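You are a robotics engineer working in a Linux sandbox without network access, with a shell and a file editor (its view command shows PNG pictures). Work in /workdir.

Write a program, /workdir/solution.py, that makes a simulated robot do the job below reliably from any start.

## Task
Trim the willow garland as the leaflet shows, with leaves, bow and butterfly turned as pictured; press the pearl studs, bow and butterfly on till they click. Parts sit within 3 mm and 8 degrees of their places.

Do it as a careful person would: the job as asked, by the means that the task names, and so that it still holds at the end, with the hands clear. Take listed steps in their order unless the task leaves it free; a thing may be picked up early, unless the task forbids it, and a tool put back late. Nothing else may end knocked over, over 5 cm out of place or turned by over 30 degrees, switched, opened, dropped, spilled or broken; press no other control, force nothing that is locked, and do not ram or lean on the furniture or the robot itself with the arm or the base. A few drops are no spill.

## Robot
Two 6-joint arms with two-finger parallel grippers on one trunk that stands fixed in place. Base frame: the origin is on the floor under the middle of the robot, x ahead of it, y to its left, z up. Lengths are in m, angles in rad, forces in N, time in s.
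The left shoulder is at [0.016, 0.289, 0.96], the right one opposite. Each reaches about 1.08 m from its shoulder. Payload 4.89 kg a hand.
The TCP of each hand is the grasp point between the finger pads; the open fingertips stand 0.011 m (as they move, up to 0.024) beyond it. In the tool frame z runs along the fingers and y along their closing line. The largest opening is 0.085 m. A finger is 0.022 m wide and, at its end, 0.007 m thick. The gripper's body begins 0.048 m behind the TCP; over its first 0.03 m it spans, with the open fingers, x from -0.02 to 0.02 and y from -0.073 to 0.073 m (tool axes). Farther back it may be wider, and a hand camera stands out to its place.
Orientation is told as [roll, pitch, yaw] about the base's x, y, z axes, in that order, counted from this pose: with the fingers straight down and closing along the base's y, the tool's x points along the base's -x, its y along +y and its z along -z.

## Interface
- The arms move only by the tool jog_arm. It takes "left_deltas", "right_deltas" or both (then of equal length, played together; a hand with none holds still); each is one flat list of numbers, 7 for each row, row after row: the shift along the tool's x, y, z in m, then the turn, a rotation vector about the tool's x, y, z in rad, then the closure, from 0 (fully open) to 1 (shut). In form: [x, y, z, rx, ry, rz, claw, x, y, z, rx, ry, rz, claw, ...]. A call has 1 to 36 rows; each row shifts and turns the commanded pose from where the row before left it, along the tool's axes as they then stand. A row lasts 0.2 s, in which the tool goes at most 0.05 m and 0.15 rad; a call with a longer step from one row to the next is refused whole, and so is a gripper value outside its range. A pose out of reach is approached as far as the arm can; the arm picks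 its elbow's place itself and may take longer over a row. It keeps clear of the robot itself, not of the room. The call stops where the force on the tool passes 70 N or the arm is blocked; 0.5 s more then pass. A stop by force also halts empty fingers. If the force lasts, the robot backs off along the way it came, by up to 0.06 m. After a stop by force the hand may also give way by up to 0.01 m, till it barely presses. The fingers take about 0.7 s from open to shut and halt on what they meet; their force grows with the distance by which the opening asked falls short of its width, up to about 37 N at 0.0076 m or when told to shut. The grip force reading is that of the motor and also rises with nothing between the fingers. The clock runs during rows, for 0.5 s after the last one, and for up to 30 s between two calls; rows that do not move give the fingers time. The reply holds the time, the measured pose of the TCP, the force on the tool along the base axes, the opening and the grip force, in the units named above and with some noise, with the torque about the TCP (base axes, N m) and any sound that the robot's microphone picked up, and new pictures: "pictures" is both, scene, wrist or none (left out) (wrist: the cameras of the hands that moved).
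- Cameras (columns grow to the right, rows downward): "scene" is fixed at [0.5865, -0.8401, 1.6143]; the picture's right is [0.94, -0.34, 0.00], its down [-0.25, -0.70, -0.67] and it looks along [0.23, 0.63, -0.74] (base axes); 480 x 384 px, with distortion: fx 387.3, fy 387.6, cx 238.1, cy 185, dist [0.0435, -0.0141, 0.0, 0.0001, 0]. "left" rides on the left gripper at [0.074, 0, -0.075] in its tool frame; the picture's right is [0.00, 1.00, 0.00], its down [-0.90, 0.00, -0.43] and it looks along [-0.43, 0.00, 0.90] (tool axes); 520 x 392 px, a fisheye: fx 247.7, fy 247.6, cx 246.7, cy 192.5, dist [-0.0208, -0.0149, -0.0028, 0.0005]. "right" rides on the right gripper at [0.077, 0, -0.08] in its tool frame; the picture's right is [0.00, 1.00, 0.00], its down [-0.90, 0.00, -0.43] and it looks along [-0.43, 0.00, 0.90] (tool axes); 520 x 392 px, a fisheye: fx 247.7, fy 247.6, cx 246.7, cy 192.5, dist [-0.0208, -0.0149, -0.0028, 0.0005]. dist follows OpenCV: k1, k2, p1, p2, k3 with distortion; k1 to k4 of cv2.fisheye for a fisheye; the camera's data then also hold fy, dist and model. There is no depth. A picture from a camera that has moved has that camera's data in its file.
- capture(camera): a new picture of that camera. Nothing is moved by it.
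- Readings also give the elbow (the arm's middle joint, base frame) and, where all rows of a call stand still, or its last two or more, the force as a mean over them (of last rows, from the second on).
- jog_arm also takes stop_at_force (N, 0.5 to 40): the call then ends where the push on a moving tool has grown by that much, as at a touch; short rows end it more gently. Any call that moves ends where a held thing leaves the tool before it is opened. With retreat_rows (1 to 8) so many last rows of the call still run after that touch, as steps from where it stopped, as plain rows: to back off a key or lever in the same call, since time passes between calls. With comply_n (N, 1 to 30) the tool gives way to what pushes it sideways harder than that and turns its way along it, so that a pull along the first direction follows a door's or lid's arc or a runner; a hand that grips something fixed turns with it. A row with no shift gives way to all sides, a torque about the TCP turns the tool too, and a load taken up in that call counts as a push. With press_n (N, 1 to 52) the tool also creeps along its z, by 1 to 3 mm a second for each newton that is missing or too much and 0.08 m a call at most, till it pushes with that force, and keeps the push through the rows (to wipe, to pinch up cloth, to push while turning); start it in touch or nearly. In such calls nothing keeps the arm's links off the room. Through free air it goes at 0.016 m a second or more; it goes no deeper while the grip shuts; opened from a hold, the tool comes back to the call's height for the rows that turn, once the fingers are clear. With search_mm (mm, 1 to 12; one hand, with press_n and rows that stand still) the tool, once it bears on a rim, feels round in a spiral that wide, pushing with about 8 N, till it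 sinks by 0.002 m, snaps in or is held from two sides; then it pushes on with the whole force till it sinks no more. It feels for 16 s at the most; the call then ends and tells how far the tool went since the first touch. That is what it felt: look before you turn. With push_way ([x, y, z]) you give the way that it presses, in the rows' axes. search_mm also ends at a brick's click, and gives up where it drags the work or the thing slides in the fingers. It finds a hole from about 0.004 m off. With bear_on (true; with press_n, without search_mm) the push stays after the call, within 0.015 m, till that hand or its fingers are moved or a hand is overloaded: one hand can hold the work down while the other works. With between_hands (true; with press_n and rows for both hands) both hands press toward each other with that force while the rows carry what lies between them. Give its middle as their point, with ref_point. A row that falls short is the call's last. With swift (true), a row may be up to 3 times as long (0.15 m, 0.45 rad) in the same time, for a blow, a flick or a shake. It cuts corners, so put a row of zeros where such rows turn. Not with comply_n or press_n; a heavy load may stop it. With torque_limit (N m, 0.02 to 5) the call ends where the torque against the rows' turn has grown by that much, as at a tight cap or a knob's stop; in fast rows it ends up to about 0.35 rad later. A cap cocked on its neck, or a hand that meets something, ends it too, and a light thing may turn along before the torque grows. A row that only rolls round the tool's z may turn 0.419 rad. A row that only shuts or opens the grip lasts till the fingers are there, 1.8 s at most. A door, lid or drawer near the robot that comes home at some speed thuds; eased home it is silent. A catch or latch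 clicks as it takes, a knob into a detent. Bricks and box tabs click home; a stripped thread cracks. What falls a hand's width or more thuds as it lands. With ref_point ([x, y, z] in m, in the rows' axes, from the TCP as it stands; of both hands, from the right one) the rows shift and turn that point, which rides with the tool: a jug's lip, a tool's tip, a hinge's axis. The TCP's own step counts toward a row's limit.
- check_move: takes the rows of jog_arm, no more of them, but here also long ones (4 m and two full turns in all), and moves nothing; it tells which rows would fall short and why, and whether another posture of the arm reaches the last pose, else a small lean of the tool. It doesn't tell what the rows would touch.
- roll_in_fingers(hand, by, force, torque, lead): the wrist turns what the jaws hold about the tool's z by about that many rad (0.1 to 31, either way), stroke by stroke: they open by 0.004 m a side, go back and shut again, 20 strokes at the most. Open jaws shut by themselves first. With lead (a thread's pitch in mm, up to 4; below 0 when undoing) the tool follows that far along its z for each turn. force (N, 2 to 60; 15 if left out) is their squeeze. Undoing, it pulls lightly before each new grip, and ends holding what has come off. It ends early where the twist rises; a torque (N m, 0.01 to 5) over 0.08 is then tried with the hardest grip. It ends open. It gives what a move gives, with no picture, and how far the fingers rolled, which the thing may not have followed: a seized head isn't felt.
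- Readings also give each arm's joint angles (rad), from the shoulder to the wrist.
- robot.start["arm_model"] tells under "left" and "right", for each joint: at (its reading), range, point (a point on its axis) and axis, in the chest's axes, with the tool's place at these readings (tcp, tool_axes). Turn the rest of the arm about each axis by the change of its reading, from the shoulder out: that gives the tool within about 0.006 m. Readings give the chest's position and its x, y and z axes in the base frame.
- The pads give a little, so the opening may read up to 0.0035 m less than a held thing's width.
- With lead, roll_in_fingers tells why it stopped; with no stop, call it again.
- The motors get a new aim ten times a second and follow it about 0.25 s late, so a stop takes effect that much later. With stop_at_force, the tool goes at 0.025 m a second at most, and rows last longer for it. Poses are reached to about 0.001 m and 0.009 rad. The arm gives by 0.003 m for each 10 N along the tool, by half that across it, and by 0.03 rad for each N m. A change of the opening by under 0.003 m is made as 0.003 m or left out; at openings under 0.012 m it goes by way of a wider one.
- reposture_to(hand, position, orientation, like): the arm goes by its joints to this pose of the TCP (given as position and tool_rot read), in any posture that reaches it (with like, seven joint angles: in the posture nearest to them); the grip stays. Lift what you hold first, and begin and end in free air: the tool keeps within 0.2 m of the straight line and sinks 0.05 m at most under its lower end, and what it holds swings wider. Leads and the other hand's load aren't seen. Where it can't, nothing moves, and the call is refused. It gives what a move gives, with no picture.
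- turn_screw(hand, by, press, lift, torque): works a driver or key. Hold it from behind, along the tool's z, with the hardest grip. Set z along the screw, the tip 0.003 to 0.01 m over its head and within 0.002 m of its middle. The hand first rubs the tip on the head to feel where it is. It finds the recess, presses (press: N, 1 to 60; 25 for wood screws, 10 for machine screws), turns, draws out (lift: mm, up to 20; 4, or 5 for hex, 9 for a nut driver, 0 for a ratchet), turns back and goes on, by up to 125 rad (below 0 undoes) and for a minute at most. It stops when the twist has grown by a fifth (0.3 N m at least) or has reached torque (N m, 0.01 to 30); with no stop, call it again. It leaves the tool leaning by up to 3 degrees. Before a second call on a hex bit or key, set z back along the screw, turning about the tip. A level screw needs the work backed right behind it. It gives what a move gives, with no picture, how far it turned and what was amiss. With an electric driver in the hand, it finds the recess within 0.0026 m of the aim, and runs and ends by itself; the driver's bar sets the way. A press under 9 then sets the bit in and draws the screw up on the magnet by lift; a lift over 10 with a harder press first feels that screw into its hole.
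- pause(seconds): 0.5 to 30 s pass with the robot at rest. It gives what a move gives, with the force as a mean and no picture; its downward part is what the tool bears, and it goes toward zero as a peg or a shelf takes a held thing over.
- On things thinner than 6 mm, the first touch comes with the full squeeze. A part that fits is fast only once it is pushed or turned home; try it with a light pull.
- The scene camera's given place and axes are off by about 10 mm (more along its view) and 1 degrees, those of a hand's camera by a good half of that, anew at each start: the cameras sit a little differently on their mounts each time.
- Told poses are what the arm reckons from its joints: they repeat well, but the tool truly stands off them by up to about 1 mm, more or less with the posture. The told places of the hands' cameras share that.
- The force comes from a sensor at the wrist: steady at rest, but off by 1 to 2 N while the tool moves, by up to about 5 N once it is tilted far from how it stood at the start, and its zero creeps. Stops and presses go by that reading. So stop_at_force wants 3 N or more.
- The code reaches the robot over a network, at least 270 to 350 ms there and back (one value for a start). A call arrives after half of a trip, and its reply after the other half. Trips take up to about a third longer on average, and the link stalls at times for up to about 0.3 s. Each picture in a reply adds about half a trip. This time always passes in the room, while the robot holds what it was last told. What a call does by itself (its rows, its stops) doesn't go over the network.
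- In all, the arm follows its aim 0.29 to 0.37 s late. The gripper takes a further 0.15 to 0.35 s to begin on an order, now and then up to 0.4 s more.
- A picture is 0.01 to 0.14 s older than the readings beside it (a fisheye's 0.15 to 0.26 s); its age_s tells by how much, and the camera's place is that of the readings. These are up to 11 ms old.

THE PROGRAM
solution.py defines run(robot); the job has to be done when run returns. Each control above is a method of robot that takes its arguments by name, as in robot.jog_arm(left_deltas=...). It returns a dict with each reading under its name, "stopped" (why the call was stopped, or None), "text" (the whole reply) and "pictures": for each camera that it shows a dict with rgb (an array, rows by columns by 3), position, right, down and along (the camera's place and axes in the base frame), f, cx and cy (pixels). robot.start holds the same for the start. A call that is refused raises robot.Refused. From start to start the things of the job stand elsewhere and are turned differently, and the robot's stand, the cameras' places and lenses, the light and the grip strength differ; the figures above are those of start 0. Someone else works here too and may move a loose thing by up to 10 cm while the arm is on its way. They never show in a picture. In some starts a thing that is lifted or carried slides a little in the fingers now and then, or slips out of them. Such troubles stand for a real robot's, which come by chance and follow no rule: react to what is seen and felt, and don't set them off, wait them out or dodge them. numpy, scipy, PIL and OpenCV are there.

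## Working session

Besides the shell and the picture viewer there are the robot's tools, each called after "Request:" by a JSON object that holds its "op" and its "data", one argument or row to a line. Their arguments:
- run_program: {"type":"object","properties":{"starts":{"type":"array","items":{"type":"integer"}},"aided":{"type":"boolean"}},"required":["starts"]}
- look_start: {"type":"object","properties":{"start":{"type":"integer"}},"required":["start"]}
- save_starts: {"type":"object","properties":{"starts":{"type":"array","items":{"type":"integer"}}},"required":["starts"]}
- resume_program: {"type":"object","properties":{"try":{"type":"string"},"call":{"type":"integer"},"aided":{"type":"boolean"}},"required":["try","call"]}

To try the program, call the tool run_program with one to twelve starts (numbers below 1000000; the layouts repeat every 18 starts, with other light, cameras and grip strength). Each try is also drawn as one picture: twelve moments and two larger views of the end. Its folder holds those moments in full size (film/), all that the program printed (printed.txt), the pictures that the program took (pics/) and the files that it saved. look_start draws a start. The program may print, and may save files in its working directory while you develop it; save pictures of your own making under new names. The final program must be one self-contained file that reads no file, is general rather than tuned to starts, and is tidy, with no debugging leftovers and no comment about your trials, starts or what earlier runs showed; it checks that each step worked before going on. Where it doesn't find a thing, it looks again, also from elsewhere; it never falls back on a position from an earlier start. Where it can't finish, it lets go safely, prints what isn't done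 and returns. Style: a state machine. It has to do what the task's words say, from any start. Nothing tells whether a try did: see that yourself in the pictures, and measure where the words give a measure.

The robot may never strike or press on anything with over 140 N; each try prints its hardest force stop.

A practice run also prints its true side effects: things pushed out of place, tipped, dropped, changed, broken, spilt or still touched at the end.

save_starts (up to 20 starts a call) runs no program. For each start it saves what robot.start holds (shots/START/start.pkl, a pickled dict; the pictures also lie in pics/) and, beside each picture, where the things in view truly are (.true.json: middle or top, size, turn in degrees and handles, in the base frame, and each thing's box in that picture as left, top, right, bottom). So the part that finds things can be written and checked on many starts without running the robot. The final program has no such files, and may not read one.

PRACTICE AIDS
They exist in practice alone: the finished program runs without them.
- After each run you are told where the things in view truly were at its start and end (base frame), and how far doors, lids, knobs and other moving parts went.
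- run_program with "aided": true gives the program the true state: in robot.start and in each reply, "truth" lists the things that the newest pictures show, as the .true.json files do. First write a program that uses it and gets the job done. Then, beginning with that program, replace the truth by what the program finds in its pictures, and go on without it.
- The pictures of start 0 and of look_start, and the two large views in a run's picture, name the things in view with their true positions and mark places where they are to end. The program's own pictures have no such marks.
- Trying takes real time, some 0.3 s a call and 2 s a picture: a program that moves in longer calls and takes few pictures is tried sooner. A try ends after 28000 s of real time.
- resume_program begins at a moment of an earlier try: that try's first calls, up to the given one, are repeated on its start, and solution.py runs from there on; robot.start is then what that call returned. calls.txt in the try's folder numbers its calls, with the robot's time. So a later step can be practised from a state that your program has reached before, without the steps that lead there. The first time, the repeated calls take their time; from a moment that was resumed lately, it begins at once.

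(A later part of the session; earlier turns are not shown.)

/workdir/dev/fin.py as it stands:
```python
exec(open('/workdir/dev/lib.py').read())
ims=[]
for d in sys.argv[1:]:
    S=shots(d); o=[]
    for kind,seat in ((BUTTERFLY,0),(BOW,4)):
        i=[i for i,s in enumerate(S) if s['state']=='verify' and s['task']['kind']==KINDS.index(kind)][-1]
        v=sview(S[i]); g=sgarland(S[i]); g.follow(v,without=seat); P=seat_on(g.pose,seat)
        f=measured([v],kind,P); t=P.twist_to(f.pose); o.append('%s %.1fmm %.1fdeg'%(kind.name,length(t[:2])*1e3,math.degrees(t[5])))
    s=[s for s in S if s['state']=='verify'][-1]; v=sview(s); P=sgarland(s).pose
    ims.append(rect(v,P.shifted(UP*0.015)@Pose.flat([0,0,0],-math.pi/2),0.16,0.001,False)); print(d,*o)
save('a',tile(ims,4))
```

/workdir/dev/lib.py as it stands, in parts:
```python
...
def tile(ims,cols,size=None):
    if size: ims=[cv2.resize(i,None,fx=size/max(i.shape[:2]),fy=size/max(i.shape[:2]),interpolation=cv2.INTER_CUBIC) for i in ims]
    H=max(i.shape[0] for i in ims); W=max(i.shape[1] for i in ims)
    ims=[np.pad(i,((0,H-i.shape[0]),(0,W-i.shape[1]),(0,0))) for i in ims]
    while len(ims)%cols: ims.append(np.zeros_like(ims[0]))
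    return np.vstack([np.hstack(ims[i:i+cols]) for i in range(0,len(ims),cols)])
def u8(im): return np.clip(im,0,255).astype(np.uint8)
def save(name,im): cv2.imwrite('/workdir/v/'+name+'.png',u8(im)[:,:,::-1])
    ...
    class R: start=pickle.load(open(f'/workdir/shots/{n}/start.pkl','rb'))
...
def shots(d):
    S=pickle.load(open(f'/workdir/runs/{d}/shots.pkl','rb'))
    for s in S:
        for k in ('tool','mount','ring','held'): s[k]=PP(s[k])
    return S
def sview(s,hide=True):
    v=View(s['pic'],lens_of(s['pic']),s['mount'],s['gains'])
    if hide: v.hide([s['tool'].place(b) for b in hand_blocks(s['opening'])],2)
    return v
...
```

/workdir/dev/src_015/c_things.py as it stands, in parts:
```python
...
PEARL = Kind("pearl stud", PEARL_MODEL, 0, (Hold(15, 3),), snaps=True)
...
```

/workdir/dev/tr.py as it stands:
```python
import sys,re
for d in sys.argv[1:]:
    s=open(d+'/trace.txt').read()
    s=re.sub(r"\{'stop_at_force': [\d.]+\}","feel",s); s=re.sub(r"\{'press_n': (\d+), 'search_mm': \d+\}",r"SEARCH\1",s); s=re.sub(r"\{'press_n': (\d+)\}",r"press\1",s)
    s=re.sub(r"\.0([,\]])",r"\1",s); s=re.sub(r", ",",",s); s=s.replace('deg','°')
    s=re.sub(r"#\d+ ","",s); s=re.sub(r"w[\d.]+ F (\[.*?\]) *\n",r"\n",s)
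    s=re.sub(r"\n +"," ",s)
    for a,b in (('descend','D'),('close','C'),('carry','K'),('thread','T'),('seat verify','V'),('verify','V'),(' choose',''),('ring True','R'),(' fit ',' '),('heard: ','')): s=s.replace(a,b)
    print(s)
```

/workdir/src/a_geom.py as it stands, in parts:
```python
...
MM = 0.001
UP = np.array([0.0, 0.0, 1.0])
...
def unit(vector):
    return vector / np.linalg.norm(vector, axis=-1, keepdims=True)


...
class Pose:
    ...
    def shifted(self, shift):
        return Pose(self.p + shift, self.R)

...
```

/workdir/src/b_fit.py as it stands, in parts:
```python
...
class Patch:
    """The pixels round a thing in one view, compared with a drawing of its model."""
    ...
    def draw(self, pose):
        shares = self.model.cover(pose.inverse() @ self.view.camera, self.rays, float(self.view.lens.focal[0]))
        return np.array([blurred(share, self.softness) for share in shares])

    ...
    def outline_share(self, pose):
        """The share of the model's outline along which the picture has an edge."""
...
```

Request:
{"op": "run_program", "data": {
  "starts": [1001,1002,1003,1004,1005,1006,1007,1008,1009,1010,1011,1013]
}}

```text
start 1001: the program ran to its end; ended at 856 s after 318 calls; force stops 0; side effects: none; picture: runs/016_start1001/film.png
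truly, at the start (base frame, m): willow ring middle [0.83, -0.059, 0.772], turned -79.0 degrees; leaf pair middle [0.663, 0.149, 0.745], turned 36.0 degrees; leaf pair middle [0.631, 0.228, 0.745], turned -84.0 degrees; leaf pair middle [0.707, -0.283, 0.745], turned -138.0 degrees; leaf pair middle [0.79, -0.431, 0.745], turned -52.0 degrees; lace frill middle [1.013, 0.323, 0.745], turned -40.0 degrees; lace frill middle [0.96, -0.473, 0.745], turned 15.0 degrees; pink wooden flower middle [0.709, 0.097, 0.745], turned -63.0 degrees; pink wooden flower middle [1.057, -0.283, 0.745], turned 43.0 degrees; yellow wooden flower middle [0.775, -0.519, 0.745], turned 62.0 degrees; yellow wooden flower middle [0.734, 0.392, 0.745], turned -150.0 degrees; purple wooden flower middle [0.949, -0.289, 0.745], turned -68.0 degrees; purple wooden flower middle [0.712, 0.29, 0.745], turned 104.0 degrees; pearl stud middle [0.916, 0.224, 0.749], turned 172.0 degrees; pearl stud middle [0.9, -0.349, 0.749], turned -25.0 degrees; pearl stud middle [0.728, -0.333, 0.749], turned -141.0 degrees
truly, at the end (base frame, m): willow ring middle [0.831, -0.059, 0.772], turned -79.0 degrees; leaf pair middle [0.889, 0.027, 0.779], turned 56.0 degrees; leaf pair middle [0.743, 0.0, 0.779], turned -34.0 degrees; leaf pair middle [0.772, -0.146, 0.779], turned -124.0 degrees; leaf pair middle [0.917, -0.118, 0.779], turned -34.0 degrees; lace frill middle [0.81, 0.044, 0.779], turned -59.0 degrees; lace frill middle [0.85, -0.162, 0.779], turned 21.0 degrees; pink wooden flower middle [0.744, 0.0, 0.79], turned -34.0 degrees; pink wooden flower middle [0.772, -0.146, 0.79], turned 56.0 degrees; yellow wooden flower middle [0.851, -0.162, 0.79], turned 41.0 degrees; yellow wooden flower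 middle [0.811, 0.044, 0.79], turned 160.0 degrees; purple wooden flower middle [0.917, -0.118, 0.79], turned -34.0 degrees; purple wooden flower middle [0.89, 0.028, 0.79], turned 116.0 degrees; pearl stud middle [0.889, 0.028, 0.804], turned 153.0 degrees; pearl stud middle [0.917, -0.118, 0.804], turned -17.0 degrees; pearl stud middle [0.772, -0.146, 0.804], turned -137.0 degrees
The garland is trimmed.

start 1002: the program ran to its end; ended at 840 s after 311 calls; force stops 0; side effects: none; picture: runs/016_start1002/film.png
truly, at the start (base frame, m): willow ring middle [0.801, -0.093, 0.772], turned -77.0 degrees; leaf pair middle [0.631, 0.063, 0.745], turned -78.0 degrees; leaf pair middle [0.59, 0.188, 0.745], turned -88.0 degrees; leaf pair middle [1.079, -0.477, 0.745], turned -74.0 degrees; leaf pair middle [0.729, -0.435, 0.745], turned -59.0 degrees; lace frill middle [0.704, 0.29, 0.745], turned -102.0 degrees; lace frill middle [0.771, -0.563, 0.745], turned 25.0 degrees; pink wooden flower middle [0.568, 0.303, 0.745], turned -57.0 degrees; pink wooden flower middle [0.689, -0.319, 0.745], turned 62.0 degrees; yellow wooden flower middle [0.909, -0.338, 0.745], turned -56.0 degrees; yellow wooden flower middle [0.959, 0.249, 0.745], turned -46.0 degrees; purple wooden flower middle [1.019, -0.385, 0.745], turned 144.0 degrees; purple wooden flower middle [0.667, 0.145, 0.745], turned -29.0 degrees; pearl stud middle [0.872, 0.255, 0.749], turned 179.0 degrees; pearl stud middle [0.929, -0.484, 0.749], turned -92.0 degrees; pearl stud middle [0.738, -0.37, 0.749], turned 154.0 degrees
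truly, at the end (base frame, m): willow ring middle [0.8, -0.093, 0.772], turned -78.0 degrees; leaf pair middle [0.857, -0.004, 0.779], turned -122.0 degrees; leaf pair middle [0.712, -0.036, 0.779], turned 147.0 degrees; leaf pair middle [0.889, -0.149, 0.779], turned -33.0 degrees; leaf pair middle [0.744, -0.181, 0.779], turned 58.0 degrees; lace frill middle [0.778, 0.01, 0.779], turned -118.0 degrees; lace frill middle [0.823, -0.195, 0.779], turned 62.0 degrees; pink wooden flower middle [0.712, -0.036, 0.79], turned -93.0 degrees; pink wooden flower middle [0.743, -0.181, 0.79], turned 58.0 degrees; yellow wooden flower middle [0.823, -0.195, 0.79], turned -78.0 degrees; yellow wooden flower middle [0.778, 0.01, 0.79], turned -78.0 degrees; purple wooden flower middle [0.889, -0.149, 0.79], turned -153.0 degrees; purple wooden flower middle [0.857, -0.005, 0.79], turned -62.0 degrees; pearl stud middle [0.857, -0.004, 0.804], turned 156.0 degrees; pearl stud middle [0.823, -0.195, 0.804], turned -79.0 degrees; pearl stud middle [0.744, -0.181, 0.804], turned 171.0 degrees
The garland is trimmed.

start 1003: the program ran to its end; ended at 954 s after 328 calls; force stops 0; side effects: none; picture: runs/016_start1003/film.png
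truly, at the start (base frame, m): willow ring middle [0.794, -0.024, 0.772], turned -79.0 degrees; leaf pair middle [0.592, 0.147, 0.745], turned 101.0 degrees; leaf pair middle [0.562, 0.267, 0.745], turned 89.0 degrees; leaf pair middle [0.695, -0.247, 0.745], turned -84.0 degrees; leaf pair middle [0.728, -0.398, 0.745], turned -78.0 degrees; lace frill middle [0.671, 0.331, 0.745], turned -79.0 degrees; lace frill middle [1.008, -0.431, 0.745], turned 159.0 degrees; pink wooden flower middle [0.727, 0.181, 0.745], turned -61.0 degrees; pink wooden flower middle [0.8, -0.335, 0.745], turned -71.0 degrees; yellow wooden flower middle [0.87, -0.162, 0.745], turned -19.0 degrees; yellow wooden flower middle [0.897, 0.303, 0.745], turned -139.0 degrees; purple wooden flower middle [0.857, -0.271, 0.745], turned -1.0 degrees; purple wooden flower middle [0.649, 0.227, 0.745], turned -11.0 degrees; pearl stud middle [0.814, 0.347, 0.749], turned -12.0 degrees; pearl stud middle [0.999, -0.26, 0.749], turned 40.0 degrees; pearl stud middle [0.9, -0.227, 0.749], turned 148.0 degrees
truly, at the end (base frame, m): willow ring middle [0.794, -0.024, 0.772], turned -80.0 degrees; leaf pair middle [0.854, 0.062, 0.779], turned -125.0 degrees; leaf pair middle [0.709, 0.036, 0.779], turned 145.0 degrees; leaf pair middle [0.734, -0.11, 0.779], turned 55.0 degrees; leaf pair middle [0.88, -0.084, 0.779], turned -35.0 degrees; lace frill middle [0.776, 0.079, 0.779], turned -100.0 degrees; lace frill middle [0.813, -0.127, 0.779], turned -180.0 degrees; pink wooden flower middle [0.708, 0.036, 0.79], turned -95.0 degrees; pink wooden flower middle [0.734, -0.11, 0.79], turned -65.0 degrees; yellow wooden flower middle [0.812, -0.127, 0.79], turned 100.0 degrees; yellow wooden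 flower middle [0.776, 0.079, 0.79], turned -140.0 degrees; purple wooden flower middle [0.88, -0.084, 0.79], turned 26.0 degrees; purple wooden flower middle [0.855, 0.062, 0.79], turned -4.0 degrees; pearl stud middle [0.776, 0.079, 0.804], turned -42.0 degrees; pearl stud middle [0.88, -0.084, 0.804], turned 37.0 degrees; pearl stud middle [0.813, -0.127, 0.804], turned 159.0 degrees
Setback: the fingers did not come down round the leaf pair
The garland is trimmed.

start 1004: the program ran to its end; ended at 850 s after 305 calls; force stops 0; side effects: none; picture: runs/016_start1004/film.png
truly, at the start (base frame, m): willow ring middle [0.799, -0.017, 0.772], turned -83.0 degrees; leaf pair middle [0.619, 0.146, 0.745], turned -73.0 degrees; leaf pair middle [0.603, 0.326, 0.745], turned 111.0 degrees; leaf pair middle [0.703, -0.253, 0.745], turned -79.0 degrees; leaf pair middle [0.684, -0.357, 0.745], turned 110.0 degrees; lace frill middle [0.95, 0.448, 0.745], turned -70.0 degrees; lace frill middle [0.771, -0.461, 0.745], turned 151.0 degrees; pink wooden flower middle [0.927, 0.252, 0.745], turned -156.0 degrees; pink wooden flower middle [0.794, -0.331, 0.745], turned 22.0 degrees; yellow wooden flower middle [0.967, -0.321, 0.745], turned -97.0 degrees; yellow wooden flower middle [0.718, 0.321, 0.745], turned 124.0 degrees; purple wooden flower middle [0.873, -0.283, 0.745], turned 128.0 degrees; purple wooden flower middle [0.687, 0.245, 0.745], turned -128.0 degrees; pearl stud middle [0.569, 0.207, 0.749], turned -137.0 degrees; pearl stud middle [0.961, -0.405, 0.749], turned -82.0 degrees; pearl stud middle [0.856, -0.385, 0.749], turned -74.0 degrees
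truly, at the end (base frame, m): willow ring middle [0.798, -0.018, 0.772], turned -82.0 degrees; leaf pair middle [0.715, 0.046, 0.779], turned -37.0 degrees; leaf pair middle [0.862, 0.066, 0.779], turned -127.0 degrees; leaf pair middle [0.882, -0.081, 0.779], turned -37.0 degrees; leaf pair middle [0.736, -0.101, 0.779], turned -127.0 degrees; lace frill middle [0.784, 0.086, 0.779], turned -102.0 degrees; lace frill middle [0.813, -0.122, 0.779], turned 178.0 degrees; pink wooden flower middle [0.715, 0.045, 0.79], turned 143.0 degrees; pink wooden flower middle [0.735, -0.101, 0.79], turned -7.0 degrees; yellow wooden flower middle [0.813, -0.121, 0.79], turned -82.0 degrees; yellow wooden flower middle [0.784, 0.086, 0.79], turned 98.0 degrees; purple wooden flower middle [0.883, -0.081, 0.79], turned 143.0 degrees; purple wooden flower middle [0.862, 0.066, 0.79], turned -127.0 degrees; pearl stud middle [0.784, 0.086, 0.804], turned -139.0 degrees; pearl stud middle [0.882, -0.081, 0.804], turned -59.0 degrees; pearl stud middle [0.735, -0.101, 0.804], turned -51.0 degrees
The garland is trimmed.

start 1005: the program ran to its end; ended at 997 s after 364 calls; force stops 0; side effects: none; picture: runs/016_start1005/film.png
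truly, at the start (base frame, m): willow ring middle [0.83, -0.059, 0.772], turned -79.0 degrees; leaf pair middle [0.654, 0.11, 0.745], turned -73.0 degrees; leaf pair middle [0.632, 0.258, 0.745], turned 64.0 degrees; leaf pair middle [0.762, -0.344, 0.745], turned -83.0 degrees; leaf pair middle [0.786, -0.494, 0.745], turned -40.0 degrees; lace frill middle [0.764, 0.335, 0.745], turned -136.0 degrees; lace frill middle [0.886, -0.407, 0.745], turned -112.0 degrees; pink wooden flower middle [0.73, 0.115, 0.745], turned -66.0 degrees; pink wooden flower middle [1.018, -0.376, 0.745], turned 32.0 degrees; yellow wooden flower middle [0.885, -0.197, 0.745], turned -35.0 degrees; yellow wooden flower middle [0.841, 0.149, 0.745], turned 5.0 degrees; purple wooden flower middle [0.939, -0.264, 0.745], turned -48.0 degrees; purple wooden flower middle [0.745, 0.218, 0.745], turned -23.0 degrees; pearl stud middle [0.908, 0.364, 0.749], turned -103.0 degrees; pearl stud middle [1.077, -0.295, 0.749], turned -46.0 degrees; pearl stud middle [0.697, -0.236, 0.749], turned 98.0 degrees
truly, at the end (base frame, m): willow ring middle [0.828, -0.06, 0.772], turned -79.0 degrees; leaf pair middle [0.741, -0.001, 0.779], turned -34.0 degrees; leaf pair middle [0.887, 0.026, 0.779], turned 56.0 degrees; leaf pair middle [0.914, -0.119, 0.779], turned -33.0 degrees; leaf pair middle [0.768, -0.147, 0.779], turned 56.0 degrees; lace frill middle [0.808, 0.043, 0.779], turned -160.0 degrees; lace frill middle [0.847, -0.163, 0.779], turned -100.0 degrees; pink wooden flower middle [0.742, -0.001, 0.79], turned -95.0 degrees; pink wooden flower middle [0.769, -0.146, 0.79], turned 55.0 degrees; yellow wooden flower middle [0.847, -0.164, 0.79], turned -139.0 degrees; yellow wooden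 flower middle [0.808, 0.043, 0.79], turned -19.0 degrees; purple wooden flower middle [0.914, -0.12, 0.79], turned -34.0 degrees; purple wooden flower middle [0.887, 0.026, 0.79], turned -4.0 degrees; pearl stud middle [0.809, 0.043, 0.804], turned -132.0 degrees; pearl stud middle [0.914, -0.119, 0.804], turned -49.0 degrees; pearl stud middle [0.847, -0.163, 0.804], turned 109.0 degrees
Setback: the fingers did not come down round the pink flower
The garland is trimmed.

start 1006: the program ran to its end; ended at 855 s after 313 calls; force stops 0; side effects: none; picture: runs/016_start1006/film.png
truly, at the start (base frame, m): willow ring middle [0.794, -0.024, 0.772], turned -79.0 degrees; leaf pair middle [0.639, 0.145, 0.745], turned -8.0 degrees; leaf pair middle [0.591, 0.243, 0.745], turned 64.0 degrees; leaf pair middle [0.694, -0.275, 0.745], turned -59.0 degrees; leaf pair middle [1.05, -0.397, 0.745], turned 174.0 degrees; lace frill middle [0.63, 0.356, 0.745], turned 118.0 degrees; lace frill middle [0.781, -0.348, 0.745], turned -102.0 degrees; pink wooden flower middle [0.76, 0.426, 0.745], turned 18.0 degrees; pink wooden flower middle [0.884, -0.386, 0.745], turned 42.0 degrees; yellow wooden flower middle [0.799, -0.217, 0.745], turned -33.0 degrees; yellow wooden flower middle [0.703, 0.206, 0.745], turned 24.0 degrees; purple wooden flower middle [0.952, -0.183, 0.745], turned -146.0 degrees; purple wooden flower middle [0.872, 0.369, 0.745], turned 122.0 degrees; pearl stud middle [0.862, 0.282, 0.749], turned 90.0 degrees; pearl stud middle [0.93, -0.316, 0.749], turned -75.0 degrees; pearl stud middle [0.936, -0.419, 0.749], turned 11.0 degrees
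truly, at the end (base frame, m): willow ring middle [0.796, -0.024, 0.772], turned -79.0 degrees; leaf pair middle [0.855, 0.063, 0.779], turned 57.0 degrees; leaf pair middle [0.709, 0.034, 0.779], turned -34.0 degrees; leaf pair middle [0.738, -0.112, 0.779], turned 56.0 degrees; leaf pair middle [0.883, -0.082, 0.779], turned 146.0 degrees; lace frill middle [0.776, 0.078, 0.779], turned 102.0 degrees; lace frill middle [0.817, -0.127, 0.779], turned -78.0 degrees; pink wooden flower middle [0.709, 0.034, 0.79], turned -34.0 degrees; pink wooden flower middle [0.738, -0.112, 0.79], turned 56.0 degrees; yellow wooden flower middle [0.817, -0.127, 0.79], turned -79.0 degrees; yellow wooden flower middle [0.776, 0.079, 0.79], turned 41.0 degrees; purple wooden flower middle [0.883, -0.082, 0.79], turned -153.0 degrees; purple wooden flower middle [0.855, 0.063, 0.79], turned 116.0 degrees; pearl stud middle [0.776, 0.079, 0.804], turned 72.0 degrees; pearl stud middle [0.884, -0.082, 0.804], turned -54.0 degrees; pearl stud middle [0.817, -0.127, 0.804], turned 32.0 degrees
The garland is trimmed.

start 1007: the program ran to its end; ended at 941 s after 348 calls; force stops 0; side effects: none; picture: runs/016_start1007/film.png
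truly, at the start (base frame, m): willow ring middle [0.816, -0.035, 0.772], turned -81.0 degrees; leaf pair middle [0.908, 0.207, 0.745], turned -13.0 degrees; leaf pair middle [0.55, 0.303, 0.745], turned 105.0 degrees; leaf pair middle [0.693, -0.267, 0.745], turned -110.0 degrees; leaf pair middle [0.995, -0.262, 0.745], turned 33.0 degrees; lace frill middle [0.671, 0.331, 0.745], turned -79.0 degrees; lace frill middle [1.052, -0.414, 0.745], turned -170.0 degrees; pink wooden flower middle [0.68, 0.161, 0.745], turned -60.0 degrees; pink wooden flower middle [0.786, -0.321, 0.745], turned -25.0 degrees; yellow wooden flower middle [0.822, -0.223, 0.745], turned -37.0 degrees; yellow wooden flower middle [0.59, 0.149, 0.745], turned -135.0 degrees; purple wooden flower middle [0.943, -0.394, 0.745], turned -135.0 degrees; purple wooden flower middle [0.823, 0.352, 0.745], turned 63.0 degrees; pearl stud middle [0.594, 0.074, 0.749], turned -82.0 degrees; pearl stud middle [0.743, -0.384, 0.749], turned 32.0 degrees; pearl stud middle [0.98, -0.197, 0.749], turned 159.0 degrees
truly, at the end (base frame, m): willow ring middle [0.814, -0.033, 0.772], turned -80.0 degrees; leaf pair middle [0.874, 0.052, 0.779], turned 56.0 degrees; leaf pair middle [0.728, 0.027, 0.779], turned 146.0 degrees; leaf pair middle [0.753, -0.119, 0.779], turned -126.0 degrees; leaf pair middle [0.9, -0.093, 0.779], turned -41.0 degrees; lace frill middle [0.796, 0.07, 0.779], turned -99.0 degrees; lace frill middle [0.832, -0.136, 0.779], turned -157.0 degrees; pink wooden flower middle [0.728, 0.027, 0.79], turned -95.0 degrees; pink wooden flower middle [0.754, -0.119, 0.79], turned -5.0 degrees; yellow wooden flower middle [0.832, -0.137, 0.79], turned -79.0 degrees; yellow wooden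 flower middle [0.796, 0.07, 0.79], turned -139.0 degrees; purple wooden flower middle [0.9, -0.093, 0.79], turned -103.0 degrees; purple wooden flower middle [0.874, 0.053, 0.79], turned 55.0 degrees; pearl stud middle [0.728, 0.027, 0.804], turned -87.0 degrees; pearl stud middle [0.754, -0.119, 0.804], turned 58.0 degrees; pearl stud middle [0.9, -0.094, 0.804], turned 40.0 degrees
Setback: the pearl stud slipped out
Setback: the pearl stud was not seen on its seat
Setback: the lying pearl stud had to be set straight
The garland is trimmed.

start 1008: the program ran to its end; ended at 891 s after 311 calls; force stops 0; side effects: none; picture: runs/016_start1008/film.png
truly, at the start (base frame, m): willow ring middle [0.794, -0.095, 0.772], turned -77.0 degrees; leaf pair middle [0.618, 0.02, 0.745], turned 44.0 degrees; leaf pair middle [0.585, 0.12, 0.745], turned 104.0 degrees; leaf pair middle [0.712, -0.31, 0.745], turned -56.0 degrees; leaf pair middle [0.738, -0.478, 0.745], turned -58.0 degrees; lace frill middle [0.666, 0.257, 0.745], turned -70.0 degrees; lace frill middle [0.955, -0.534, 0.745], turned 158.0 degrees; pink wooden flower middle [0.694, 0.079, 0.745], turned -66.0 degrees; pink wooden flower middle [0.957, -0.293, 0.745], turned 172.0 degrees; yellow wooden flower middle [0.772, -0.139, 0.745], turned -70.0 degrees; yellow wooden flower middle [0.817, 0.12, 0.745], turned 4.0 degrees; purple wooden flower middle [0.847, -0.43, 0.745], turned -43.0 degrees; purple wooden flower middle [0.829, 0.296, 0.745], turned -104.0 degrees; pearl stud middle [0.858, 0.164, 0.749], turned 45.0 degrees; pearl stud middle [1.008, -0.257, 0.749], turned 34.0 degrees; pearl stud middle [0.785, -0.564, 0.749], turned -147.0 degrees
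truly, at the end (base frame, m): willow ring middle [0.793, -0.095, 0.772], turned -77.0 degrees; leaf pair middle [0.849, -0.005, 0.779], turned 58.0 degrees; leaf pair middle [0.704, -0.039, 0.779], turned 148.0 degrees; leaf pair middle [0.738, -0.184, 0.779], turned 58.0 degrees; leaf pair middle [0.882, -0.15, 0.779], turned -32.0 degrees; lace frill middle [0.77, 0.007, 0.779], turned -97.0 degrees; lace frill middle [0.818, -0.197, 0.779], turned -177.0 degrees; pink wooden flower middle [0.704, -0.039, 0.79], turned -92.0 degrees; pink wooden flower middle [0.738, -0.184, 0.79], turned 178.0 degrees; yellow wooden flower middle [0.817, -0.197, 0.79], turned 164.0 degrees; yellow wooden flower middle [0.769, 0.007, 0.79], turned -17.0 degrees; purple wooden flower middle [0.882, -0.15, 0.79], turned -32.0 degrees; purple wooden flower middle [0.849, -0.006, 0.79], turned -122.0 degrees; pearl stud middle [0.769, 0.007, 0.804], turned 39.0 degrees; pearl stud middle [0.883, -0.15, 0.804], turned 31.0 degrees; pearl stud middle [0.817, -0.197, 0.804], turned -123.0 degrees
Setback: the fingers did not come down round the leaf pair
The garland is trimmed.

start 1009: the program ran to its end; ended at 839 s after 310 calls; force stops 0; side effects: none; picture: runs/016_start1009/film.png
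truly, at the start (base frame, m): willow ring middle [0.808, -0.019, 0.772], turned -84.0 degrees; leaf pair middle [0.626, 0.134, 0.745], turned -72.0 degrees; leaf pair middle [0.603, 0.279, 0.745], turned -83.0 degrees; leaf pair middle [0.691, -0.24, 0.745], turned -66.0 degrees; leaf pair middle [0.718, -0.365, 0.745], turned -73.0 degrees; lace frill middle [0.685, 0.368, 0.745], turned 32.0 degrees; lace frill middle [0.764, -0.491, 0.745], turned -82.0 degrees; pink wooden flower middle [0.702, 0.158, 0.745], turned -62.0 degrees; pink wooden flower middle [0.79, -0.318, 0.745], turned 11.0 degrees; yellow wooden flower middle [0.779, -0.179, 0.745], turned -48.0 degrees; yellow wooden flower middle [0.759, 0.286, 0.745], turned -175.0 degrees; purple wooden flower middle [0.938, -0.231, 0.745], turned -25.0 degrees; purple wooden flower middle [0.665, 0.221, 0.745], turned -17.0 degrees; pearl stud middle [0.812, 0.357, 0.749], turned 13.0 degrees; pearl stud middle [0.919, -0.338, 0.749], turned 164.0 degrees; pearl stud middle [0.846, -0.28, 0.749], turned 140.0 degrees
truly, at the end (base frame, m): willow ring middle [0.808, -0.014, 0.772], turned -86.0 degrees; leaf pair middle [0.876, 0.065, 0.779], turned 52.0 degrees; leaf pair middle [0.728, 0.054, 0.779], turned -41.0 degrees; leaf pair middle [0.74, -0.094, 0.779], turned 47.0 degrees; leaf pair middle [0.888, -0.083, 0.779], turned -41.0 degrees; lace frill middle [0.799, 0.09, 0.779], turned 17.0 degrees; lace frill middle [0.816, -0.119, 0.779], turned -47.0 degrees; pink wooden flower middle [0.728, 0.054, 0.79], turned -101.0 degrees; pink wooden flower middle [0.739, -0.094, 0.79], turned -15.0 degrees; yellow wooden flower middle [0.816, -0.119, 0.79], turned -87.0 degrees; yellow wooden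 flower middle [0.799, 0.09, 0.79], turned 157.0 degrees; purple wooden flower middle [0.888, -0.083, 0.79], turned 19.0 degrees; purple wooden flower middle [0.876, 0.066, 0.79], turned -8.0 degrees; pearl stud middle [0.728, 0.054, 0.804], turned -18.0 degrees; pearl stud middle [0.816, -0.119, 0.804], turned 179.0 degrees; pearl stud middle [0.74, -0.094, 0.804], turned 150.0 degrees
Setback: the fingers did not come down round the butterfly
The garland is trimmed.

start 1010: the program ran to its end; ended at 903 s after 324 calls; force stops 0; side effects: none; picture: runs/016_start1010/film.png
truly, at the start (base frame, m): willow ring middle [0.83, -0.059, 0.772], turned -79.0 degrees; leaf pair middle [0.654, 0.11, 0.745], turned -73.0 degrees; leaf pair middle [0.641, 0.261, 0.745], turned 109.0 degrees; leaf pair middle [0.69, -0.214, 0.745], turned 129.0 degrees; leaf pair middle [1.05, -0.465, 0.745], turned 9.0 degrees; lace frill middle [0.894, 0.241, 0.745], turned -140.0 degrees; lace frill middle [0.815, -0.505, 0.745], turned 48.0 degrees; pink wooden flower middle [0.73, 0.115, 0.745], turned -66.0 degrees; pink wooden flower middle [0.979, -0.339, 0.745], turned 10.0 degrees; yellow wooden flower middle [0.848, -0.383, 0.745], turned -4.0 degrees; yellow wooden flower middle [0.816, 0.155, 0.745], turned 13.0 degrees; purple wooden flower middle [0.825, -0.238, 0.745], turned -61.0 degrees; purple wooden flower middle [0.753, 0.369, 0.745], turned 126.0 degrees; pearl stud middle [0.827, 0.278, 0.749], turned -137.0 degrees; pearl stud middle [0.902, -0.437, 0.749], turned 18.0 degrees; pearl stud middle [1.082, -0.297, 0.749], turned 135.0 degrees
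truly, at the end (base frame, m): willow ring middle [0.829, -0.059, 0.772], turned -79.0 degrees; leaf pair middle [0.742, -0.001, 0.779], turned -34.0 degrees; leaf pair middle [0.887, 0.028, 0.779], turned -124.0 degrees; leaf pair middle [0.769, -0.146, 0.779], turned -124.0 degrees; leaf pair middle [0.915, -0.118, 0.779], turned -34.0 degrees; lace frill middle [0.809, 0.044, 0.779], turned -159.0 degrees; lace frill middle [0.848, -0.162, 0.779], turned 81.0 degrees; pink wooden flower middle [0.742, -0.001, 0.79], turned -94.0 degrees; pink wooden flower middle [0.77, -0.146, 0.79], turned -4.0 degrees; yellow wooden flower middle [0.848, -0.162, 0.79], turned -19.0 degrees; yellow wooden flower middle [0.809, 0.044, 0.79], turned 41.0 degrees; purple wooden flower middle [0.915, -0.118, 0.79], turned -94.0 degrees; purple wooden flower middle [0.888, 0.028, 0.79], turned 114.0 degrees; pearl stud middle [0.888, 0.028, 0.804], turned -151.0 degrees; pearl stud middle [0.848, -0.162, 0.804], turned 38.0 degrees; pearl stud middle [0.915, -0.118, 0.804], turned -150.0 degrees
The garland is trimmed.

start 1011: the program ran to its end; ended at 823 s after 310 calls; force stops 0; side effects: none; picture: runs/016_start1011/film.png
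truly, at the start (base frame, m): willow ring middle [0.805, -0.037, 0.772], turned -76.0 degrees; leaf pair middle [0.716, 0.201, 0.745], turned -63.0 degrees; leaf pair middle [0.561, 0.232, 0.745], turned 100.0 degrees; leaf pair middle [0.695, -0.247, 0.745], turned -84.0 degrees; leaf pair middle [0.718, -0.365, 0.745], turned -73.0 degrees; lace frill middle [0.672, 0.337, 0.745], turned 146.0 degrees; lace frill middle [0.827, -0.41, 0.745], turned 132.0 degrees; pink wooden flower middle [0.694, 0.15, 0.745], turned -66.0 degrees; pink wooden flower middle [0.783, -0.306, 0.745], turned 12.0 degrees; yellow wooden flower middle [1.023, -0.3, 0.745], turned -46.0 degrees; yellow wooden flower middle [0.887, 0.313, 0.745], turned -67.0 degrees; purple wooden flower middle [0.954, -0.23, 0.745], turned -5.0 degrees; purple wooden flower middle [0.777, 0.272, 0.745], turned 37.0 degrees; pearl stud middle [0.926, 0.402, 0.749], turned -146.0 degrees; pearl stud middle [0.984, -0.447, 0.749], turned 40.0 degrees; pearl stud middle [0.878, -0.48, 0.749], turned -127.0 degrees
truly, at the end (base frame, m): willow ring middle [0.806, -0.038, 0.772], turned -76.0 degrees; leaf pair middle [0.86, 0.052, 0.779], turned 59.0 degrees; leaf pair middle [0.716, 0.016, 0.779], turned 149.0 degrees; leaf pair middle [0.896, -0.093, 0.779], turned -31.0 degrees; leaf pair middle [0.752, -0.128, 0.779], turned 59.0 degrees; lace frill middle [0.781, 0.064, 0.779], turned 124.0 degrees; lace frill middle [0.831, -0.14, 0.779], turned 144.0 degrees; pink wooden flower middle [0.716, 0.016, 0.79], turned -92.0 degrees; pink wooden flower middle [0.752, -0.128, 0.79], turned -1.0 degrees; yellow wooden flower middle [0.831, -0.14, 0.79], turned -16.0 degrees; yellow wooden flower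 middle [0.78, 0.064, 0.79], turned -76.0 degrees; purple wooden flower middle [0.896, -0.092, 0.79], turned 29.0 degrees; purple wooden flower middle [0.86, 0.051, 0.79], turned 59.0 degrees; pearl stud middle [0.781, 0.064, 0.804], turned -173.0 degrees; pearl stud middle [0.896, -0.092, 0.804], turned 60.0 degrees; pearl stud middle [0.831, -0.14, 0.804], turned -102.0 degrees
The garland is trimmed.

start 1013: the program ran to its end; ended at 868 s after 326 calls; force stops 0; side effects: none; picture: runs/016_start1013/film.png
truly, at the start (base frame, m): willow ring middle [0.794, -0.113, 0.772], turned -88.0 degrees; leaf pair middle [0.62, 0.057, 0.745], turned -80.0 degrees; leaf pair middle [0.646, 0.281, 0.745], turned -60.0 degrees; leaf pair middle [0.906, -0.518, 0.745], turned 171.0 degrees; leaf pair middle [0.745, -0.482, 0.745], turned 2.0 degrees; lace frill middle [0.924, 0.227, 0.745], turned -146.0 degrees; lace frill middle [1.005, -0.477, 0.745], turned 154.0 degrees; pink wooden flower middle [0.694, 0.079, 0.745], turned -66.0 degrees; pink wooden flower middle [0.807, -0.556, 0.745], turned 153.0 degrees; yellow wooden flower middle [0.66, -0.305, 0.745], turned 112.0 degrees; yellow wooden flower middle [0.795, 0.065, 0.745], turned -25.0 degrees; purple wooden flower middle [0.844, -0.374, 0.745], turned 138.0 degrees; purple wooden flower middle [0.621, 0.199, 0.745], turned 48.0 degrees; pearl stud middle [0.569, 0.278, 0.749], turned -77.0 degrees; pearl stud middle [0.998, -0.276, 0.749], turned -151.0 degrees; pearl stud middle [0.918, -0.326, 0.749], turned 59.0 degrees
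truly, at the end (base frame, m): willow ring middle [0.797, -0.111, 0.772], turned -87.0 degrees; leaf pair middle [0.72, -0.04, 0.779], turned -43.0 degrees; leaf pair middle [0.868, -0.034, 0.779], turned 47.0 degrees; leaf pair middle [0.875, -0.182, 0.779], turned 137.0 degrees; leaf pair middle [0.727, -0.188, 0.779], turned 48.0 degrees; lace frill middle [0.792, -0.006, 0.779], turned -167.0 degrees; lace frill middle [0.802, -0.216, 0.779], turned 172.0 degrees; pink wooden flower middle [0.72, -0.04, 0.79], turned -102.0 degrees; pink wooden flower middle [0.727, -0.189, 0.79], turned 168.0 degrees; yellow wooden flower middle [0.802, -0.216, 0.79], turned 153.0 degrees; yellow wooden flower middle [0.792, -0.006, 0.79], turned 33.0 degrees; purple wooden flower middle [0.875, -0.182, 0.79], turned 138.0 degrees; purple wooden flower middle [0.868, -0.034, 0.79], turned -13.0 degrees; pearl stud middle [0.793, -0.006, 0.804], turned -94.0 degrees; pearl stud middle [0.875, -0.182, 0.804], turned -149.0 degrees; pearl stud middle [0.802, -0.216, 0.804], turned 69.0 degrees
Setback: the fingers did not come down round the purple flower
The garland is trimmed.
```

```bash
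cd /workdir; python dev/st.py runs/016_start* | sed 's/pear\[S1\] *//g'; for d in runs/016_start*; do echo -n "$(grep -c 'heard: snap' $d/trace.txt) "; done; echo; python dev/fin.py $(ls runs | grep ^016); python dev/tr.py runs/016_start1007 | grep -B1 -A3 'slipped' | cut -c1-1500; python dev/tr.py runs/016_start1007 | grep 'leaf pair.*seat 7' | cut -c1-600;  python dev/tr.py runs/016_start1007 | grep 'purple.*seat 7' | cut -c1-600
```

```text
016_start1001 ['856s'] The garland is trimmed. | leaf[s35:0.97 x-2.1 z0.0 p0.2 y0.4] lace[s43:0.84 x-0.3 z0.0 p0.2 y10.3] 
016_start1002 ['840s'] The garland is trimmed. | 
016_start1003 ['954s'] The garland is trimmed. | leaf[!fingers did not come down ro] leaf[s39:0.92 x-0.9 z0.6 p-4.9 y0.1] 
016_start1004 ['850s'] The garland is trimmed. | leaf[s31:0.97 x-0.6 z1.9 p-4.2 y0.1] butt[s105:0.97 x1.3 z0.2 p-4.3 y0.5]
016_start1005 ['997s'] The garland is trimmed. | leaf[s33:0.96 x-2.3 z0.0 p-0.4 y-1.2] leaf[S1 STR] lace[s52:0.90 x0.1 z0.0 p-0.0 y-6.7] pink[!fingers did not come down ro] 
016_start1006 ['855s'] The garland is trimmed. | leaf[s41:0.97 x-2.0 z0.0 p-0.1 y-0.9] 
016_start1007 ['941s'] The garland is trimmed. | leaf[s35:0.97 x-3.1 z-0.0 p-0.5 y-1.1] lace[S1] pink[s57:0.94 x-4.1 z-0.6 p-0.9 y1.0] pear[s85:1.00 x-6.0 z0.0 p0.0 y0.0 S1 THUMB R(4.5,0.2) ! slipped out ! was not seen on its seat] lyin[!lying  had to be set straigh] pear[S1 R(-3.5,-0.0)] bow[S1 STR]
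016_start1008 ['891s'] The garland is trimmed. | leaf[R(-4.0,1.3) !fingers did not come down ro] leaf[R(2.7,-1.1)] lace[s51:0.85 x-0.0 z0.0 p0.1 y2.7] yell[S1] 
016_start1009 ['839s'] The garland is trimmed. | lace[s43:0.86 x0.1 z0.0 p-0.2 y-7.6] lace[s47:0.89 x-0.1 z0.0 p0.1 y-8.0] butt[!fingers did not come down ro]
016_start1010 ['903s'] The garland is trimmed. | lace[s47:0.88 x-0.1 z0.0 p-0.1 y-4.0] 
016_start1011 ['823s'] The garland is trimmed. | 
016_start1013 ['868s'] The garland is trimmed. | leaf[s29:0.80 x-2.5 z2.0 p0.2 y0.6] leaf[s33:0.97 x0.0 z-0.5 p2.6 y0.3] purp[!fingers did not come down ro] bow[s107:0.96 x-0.8 z-2.3 p-1.3 y4.5]
8 8 8 8 8 8 8 8 8 8 8 8 
016_start1001 butterfly 0.4mm -1.0deg bow 0.7mm -0.9deg
016_start1002 butterfly 0.1mm -0.2deg bow 1.1mm 0.2deg
016_start1003 butterfly 0.2mm -1.1deg bow 0.3mm -0.6deg
016_start1004 butterfly 0.1mm -0.5deg bow 0.5mm -0.2deg
016_start1005 butterfly 0.2mm 0.1deg bow 0.5mm -0.8deg
016_start1006 butterfly 0.3mm -0.9deg bow 0.3mm -0.5deg
016_start1007 butterfly 0.3mm 0.4deg bow 0.2mm -0.8deg
016_start1008 butterfly 0.2mm 0.1deg bow 0.4mm -0.2deg
016_start1009 butterfly 0.7mm -0.9deg bow 0.2mm 0.8deg
016_start1010 butterfly 0.4mm -0.4deg bow 0.3mm -0.1deg
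016_start1011 butterfly 0.2mm 0.2deg bow 0.4mm -1.3deg
016_start1013 butterfly 0.3mm -1.0deg bow 0.4mm 0.2deg
== 552s right pearl stud (879,-266.9) seat 6 yaw 0 tilt 0 spin 90  cost 0.0 s79 0.96 (-1.3,-0.6) 0.0° D feel z27.2  s80 0.82 (0.7,-0.3) 0.0° C K s81 hand 1.00 x0.0 z0.0 p0.0 y0.0 s81 R 6 (0.3,-0.1) 0.3° T feel h8.0 (0.2,0.3) w14.8 F [0,0,1] touch press8 h1.7 (0.3,0.4)  seat press5 h1.7 (0.2,0.3)  press16 h0.8 (-0,0.2) w14.8 F [-5,-1,16]  snap press4 h0.8 (-0,0.2)  V s82 R 6 (-0.3,0.1) -0.0° s82 0.89 (1.4,0.1) 0.0° judge
== 583s right pearl stud (977.6,-195.8) seat 7 yaw 10 tilt 8 spin 40  cost 1.0 s83 0.97 (-0.5,-0.5) 0.0° D feel z28.1  s84 0.32 (0.6,0.1) 0.0° C K s85 hand 1.00 x-6.0 z0.0 p0.0 y0.0 s85 R 5 (0.5,-0.3) 0.1° T feel h11.7 (0.1,-0.1) w14.8 F [-0,1,2] touch press8 h11.7 (0.1,-0.1)  SEARCH8 h3.4 (-2.1,1.9) w0.0 F [0,0,1] the held thing left the tool lost !! the pearl stud slipped out thumb press5 z100.3  press25 z85.0  press4 z85.4  press40 z84.8  press4 z85.4  V s86 R 5 (4.5,0.2) 1.9° !! the pearl stud was not seen on its seat search_near s90 R 8 (-0.1,0.3) -0.0° s87-90 sought [lying pearl stud 0.96 (934.7,-195.5) z0 lean0 yaw-158] 3s
== 646s right lying pearl stud (934.7,-195.5) seat None yaw 180 tilt 14 spin 0 to (844.5,-273.3) yaw105 lean72 cost 2.4 s91 0.97 (0.7,-0.7) 1.0° D feel z26.9  s92 0.39 (0.4,0.2) 0.4° C set_down feel h-0.0 (-0.7,0.9) w14.4 F [-2,0,-1] touch !! the lying pearl stud had to be set straight search_near s96 R 8 (-0.7,0.6) 0.0° s93-96 sought [pearl stud 0.97 (845.4,-283.6) z0 lean0 yaw0] 6s
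== 683s right pearl stud (845.4,-283.6) seat 7 yaw 0 tilt 0 spin 50  cost 0.3 s97 0.96 (-1,-0.1) 0.0° D feel z26.8  s98 0.80 (0.4,-0.1) 0.0° C K s99 hand 1.00 x-0.2 z0.0 p0.0 y0.0 s99 R 5 (1.4,-0.5) 0.0° T feel h8.7 (0.6,-0.3) w14.8 F [-0,0,2] touch press8 h8.7 (0.5,-0.2)  SEARCH8 h0.5 (-4.3,-1.2) w14.8 F [0,-0,1] sank seat press5 h0.3 (-4.1,-1.1)  press16 h-0.7 (-4.4,-1.3) w14.8 F [-3,-1,14]  snap press4 h-0.7 (-4.4,-1.4)  V s100 R 5 (-3.5,-0.0) -1.0° s100 0.97 (-0,-0.2) 0.0° judge
== 739s left pearl stud (636.7,67.6) seat 1 yaw 340 tilt 0 spin -50  cost 0.1 s101 0.96 (-1,0.0) 0.0° D feel z26.2  s102 0.93 (0.6,-0.3) 0.0° C K s103 hand 1.00 x0.0 z0.0 p0.0 y0.0 s103 R 5 (1.4,-0.2) 0.0° T feel h2.1 (0.5,-0.3)  seat press5 h1.1 (0.5,-0.4)  press16 h0.9 (0.8,-0.4)  press4 h1.1 (0.7,-0.3)  press25 h-1.7 (1,-0.3) w14.8 F [-5,2,22]  snap press4 h-1.7 (1,-0.2)  V s104 R 4 (0.3,-0.3) -0.2° s104 0.95 (0.2,0.3) 0.0° judge
== 216s right leaf pair (993.6,-261.7) seat 7 yaw 0 tilt 14 spin 0  cost 1.2 s33 0.98 (-0.4,-0.3) -0.2° D feel z26.7  s34 0.96 (0.1,0.2) -0.0° C K s35 hand 0.97 x-3.1 z-0.0 p-0.5 y-1.1 s35 R 4 (-1.6,-0.1) 0.1° T feel h0.2 (-0.3,0.6)  V s36 R 5 (-0.7,0.9) -0.0° s36 0.90 (-0.3,0.1) -0.5° judge
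== 467s right purple flower (943.1,-392.6) seat 7 yaw 0 tilt 0 spin 60  cost 0.2 s67 0.93 (-0.3,0.1) -0.3° D feel z22.6  s68 0.93 (0,-0.0) 0.1° C K s69 hand 0.97 x0.2 z0.0 p-0.4 y-0.0 s69 R 5 (0.4,0.0) -0.0° T feel h0.3 (-0.1,-0.0) w47.2 F [0,0,1] touch V s70 R 5 (0.3,-0.3) 0.1° s70 0.96 (-0.6,-0.1) 0.4° judge
```

```bash
cd /workdir; cat > /tmp/e3.py <<'EOF'
exec(open('/workdir/dev/lib.py').read())
S=shots('016_start1007'); ims=[]
for i in (81,85,99):
    s=S[i]; v=sview(s); P=s['tool']@s['held']; along=unit(np.cross(s['tool'].R[:,1],UP))
    pt=Patch(v,PEARL.model,P,margin=26); print(i,np.round([pt.outline_share(P.shifted(along*x*MM)) for x in np.arange(-10,7,1.0)],2))
    im=cv2.resize(u8(v.rgb[pt.window]),None,fx=4,fy=4,interpolation=cv2.INTER_CUBIC).copy(); ims.append(im.copy())
    m=cv2.resize(1-pt.draw(P)[0],None,fx=4,fy=4,interpolation=cv2.INTER_CUBIC)>0.5
    cv2.drawContours(im,cv2.findContours(m.astype(np.uint8),cv2.RETR_LIST,cv2.CHAIN_APPROX_NONE)[0],-1,(255,0,0),1); ims[-1]=im
ims+=[u8(S[i]['pic']['rgb'][...,:3]) for i in (84,85,86)]
save('a',tile(ims,3))
EOF
python /tmp/e3.py
```

```text
81 [0.42 0.46 0.52 0.52 0.52 0.47 0.43 0.42 0.46 0.65 0.82 0.69 0.41 0.34 0.35 0.32 0.27]
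85 [0.22 0.23 0.27 0.35 0.42 0.37 0.25 0.2  0.24 0.27 0.27 0.22 0.18 0.18 0.21 0.25 0.28]
99 [0.31 0.32 0.32 0.34 0.37 0.35 0.33 0.37 0.45 0.62 0.71 0.49 0.24 0.17 0.18 0.18 0.17]
```

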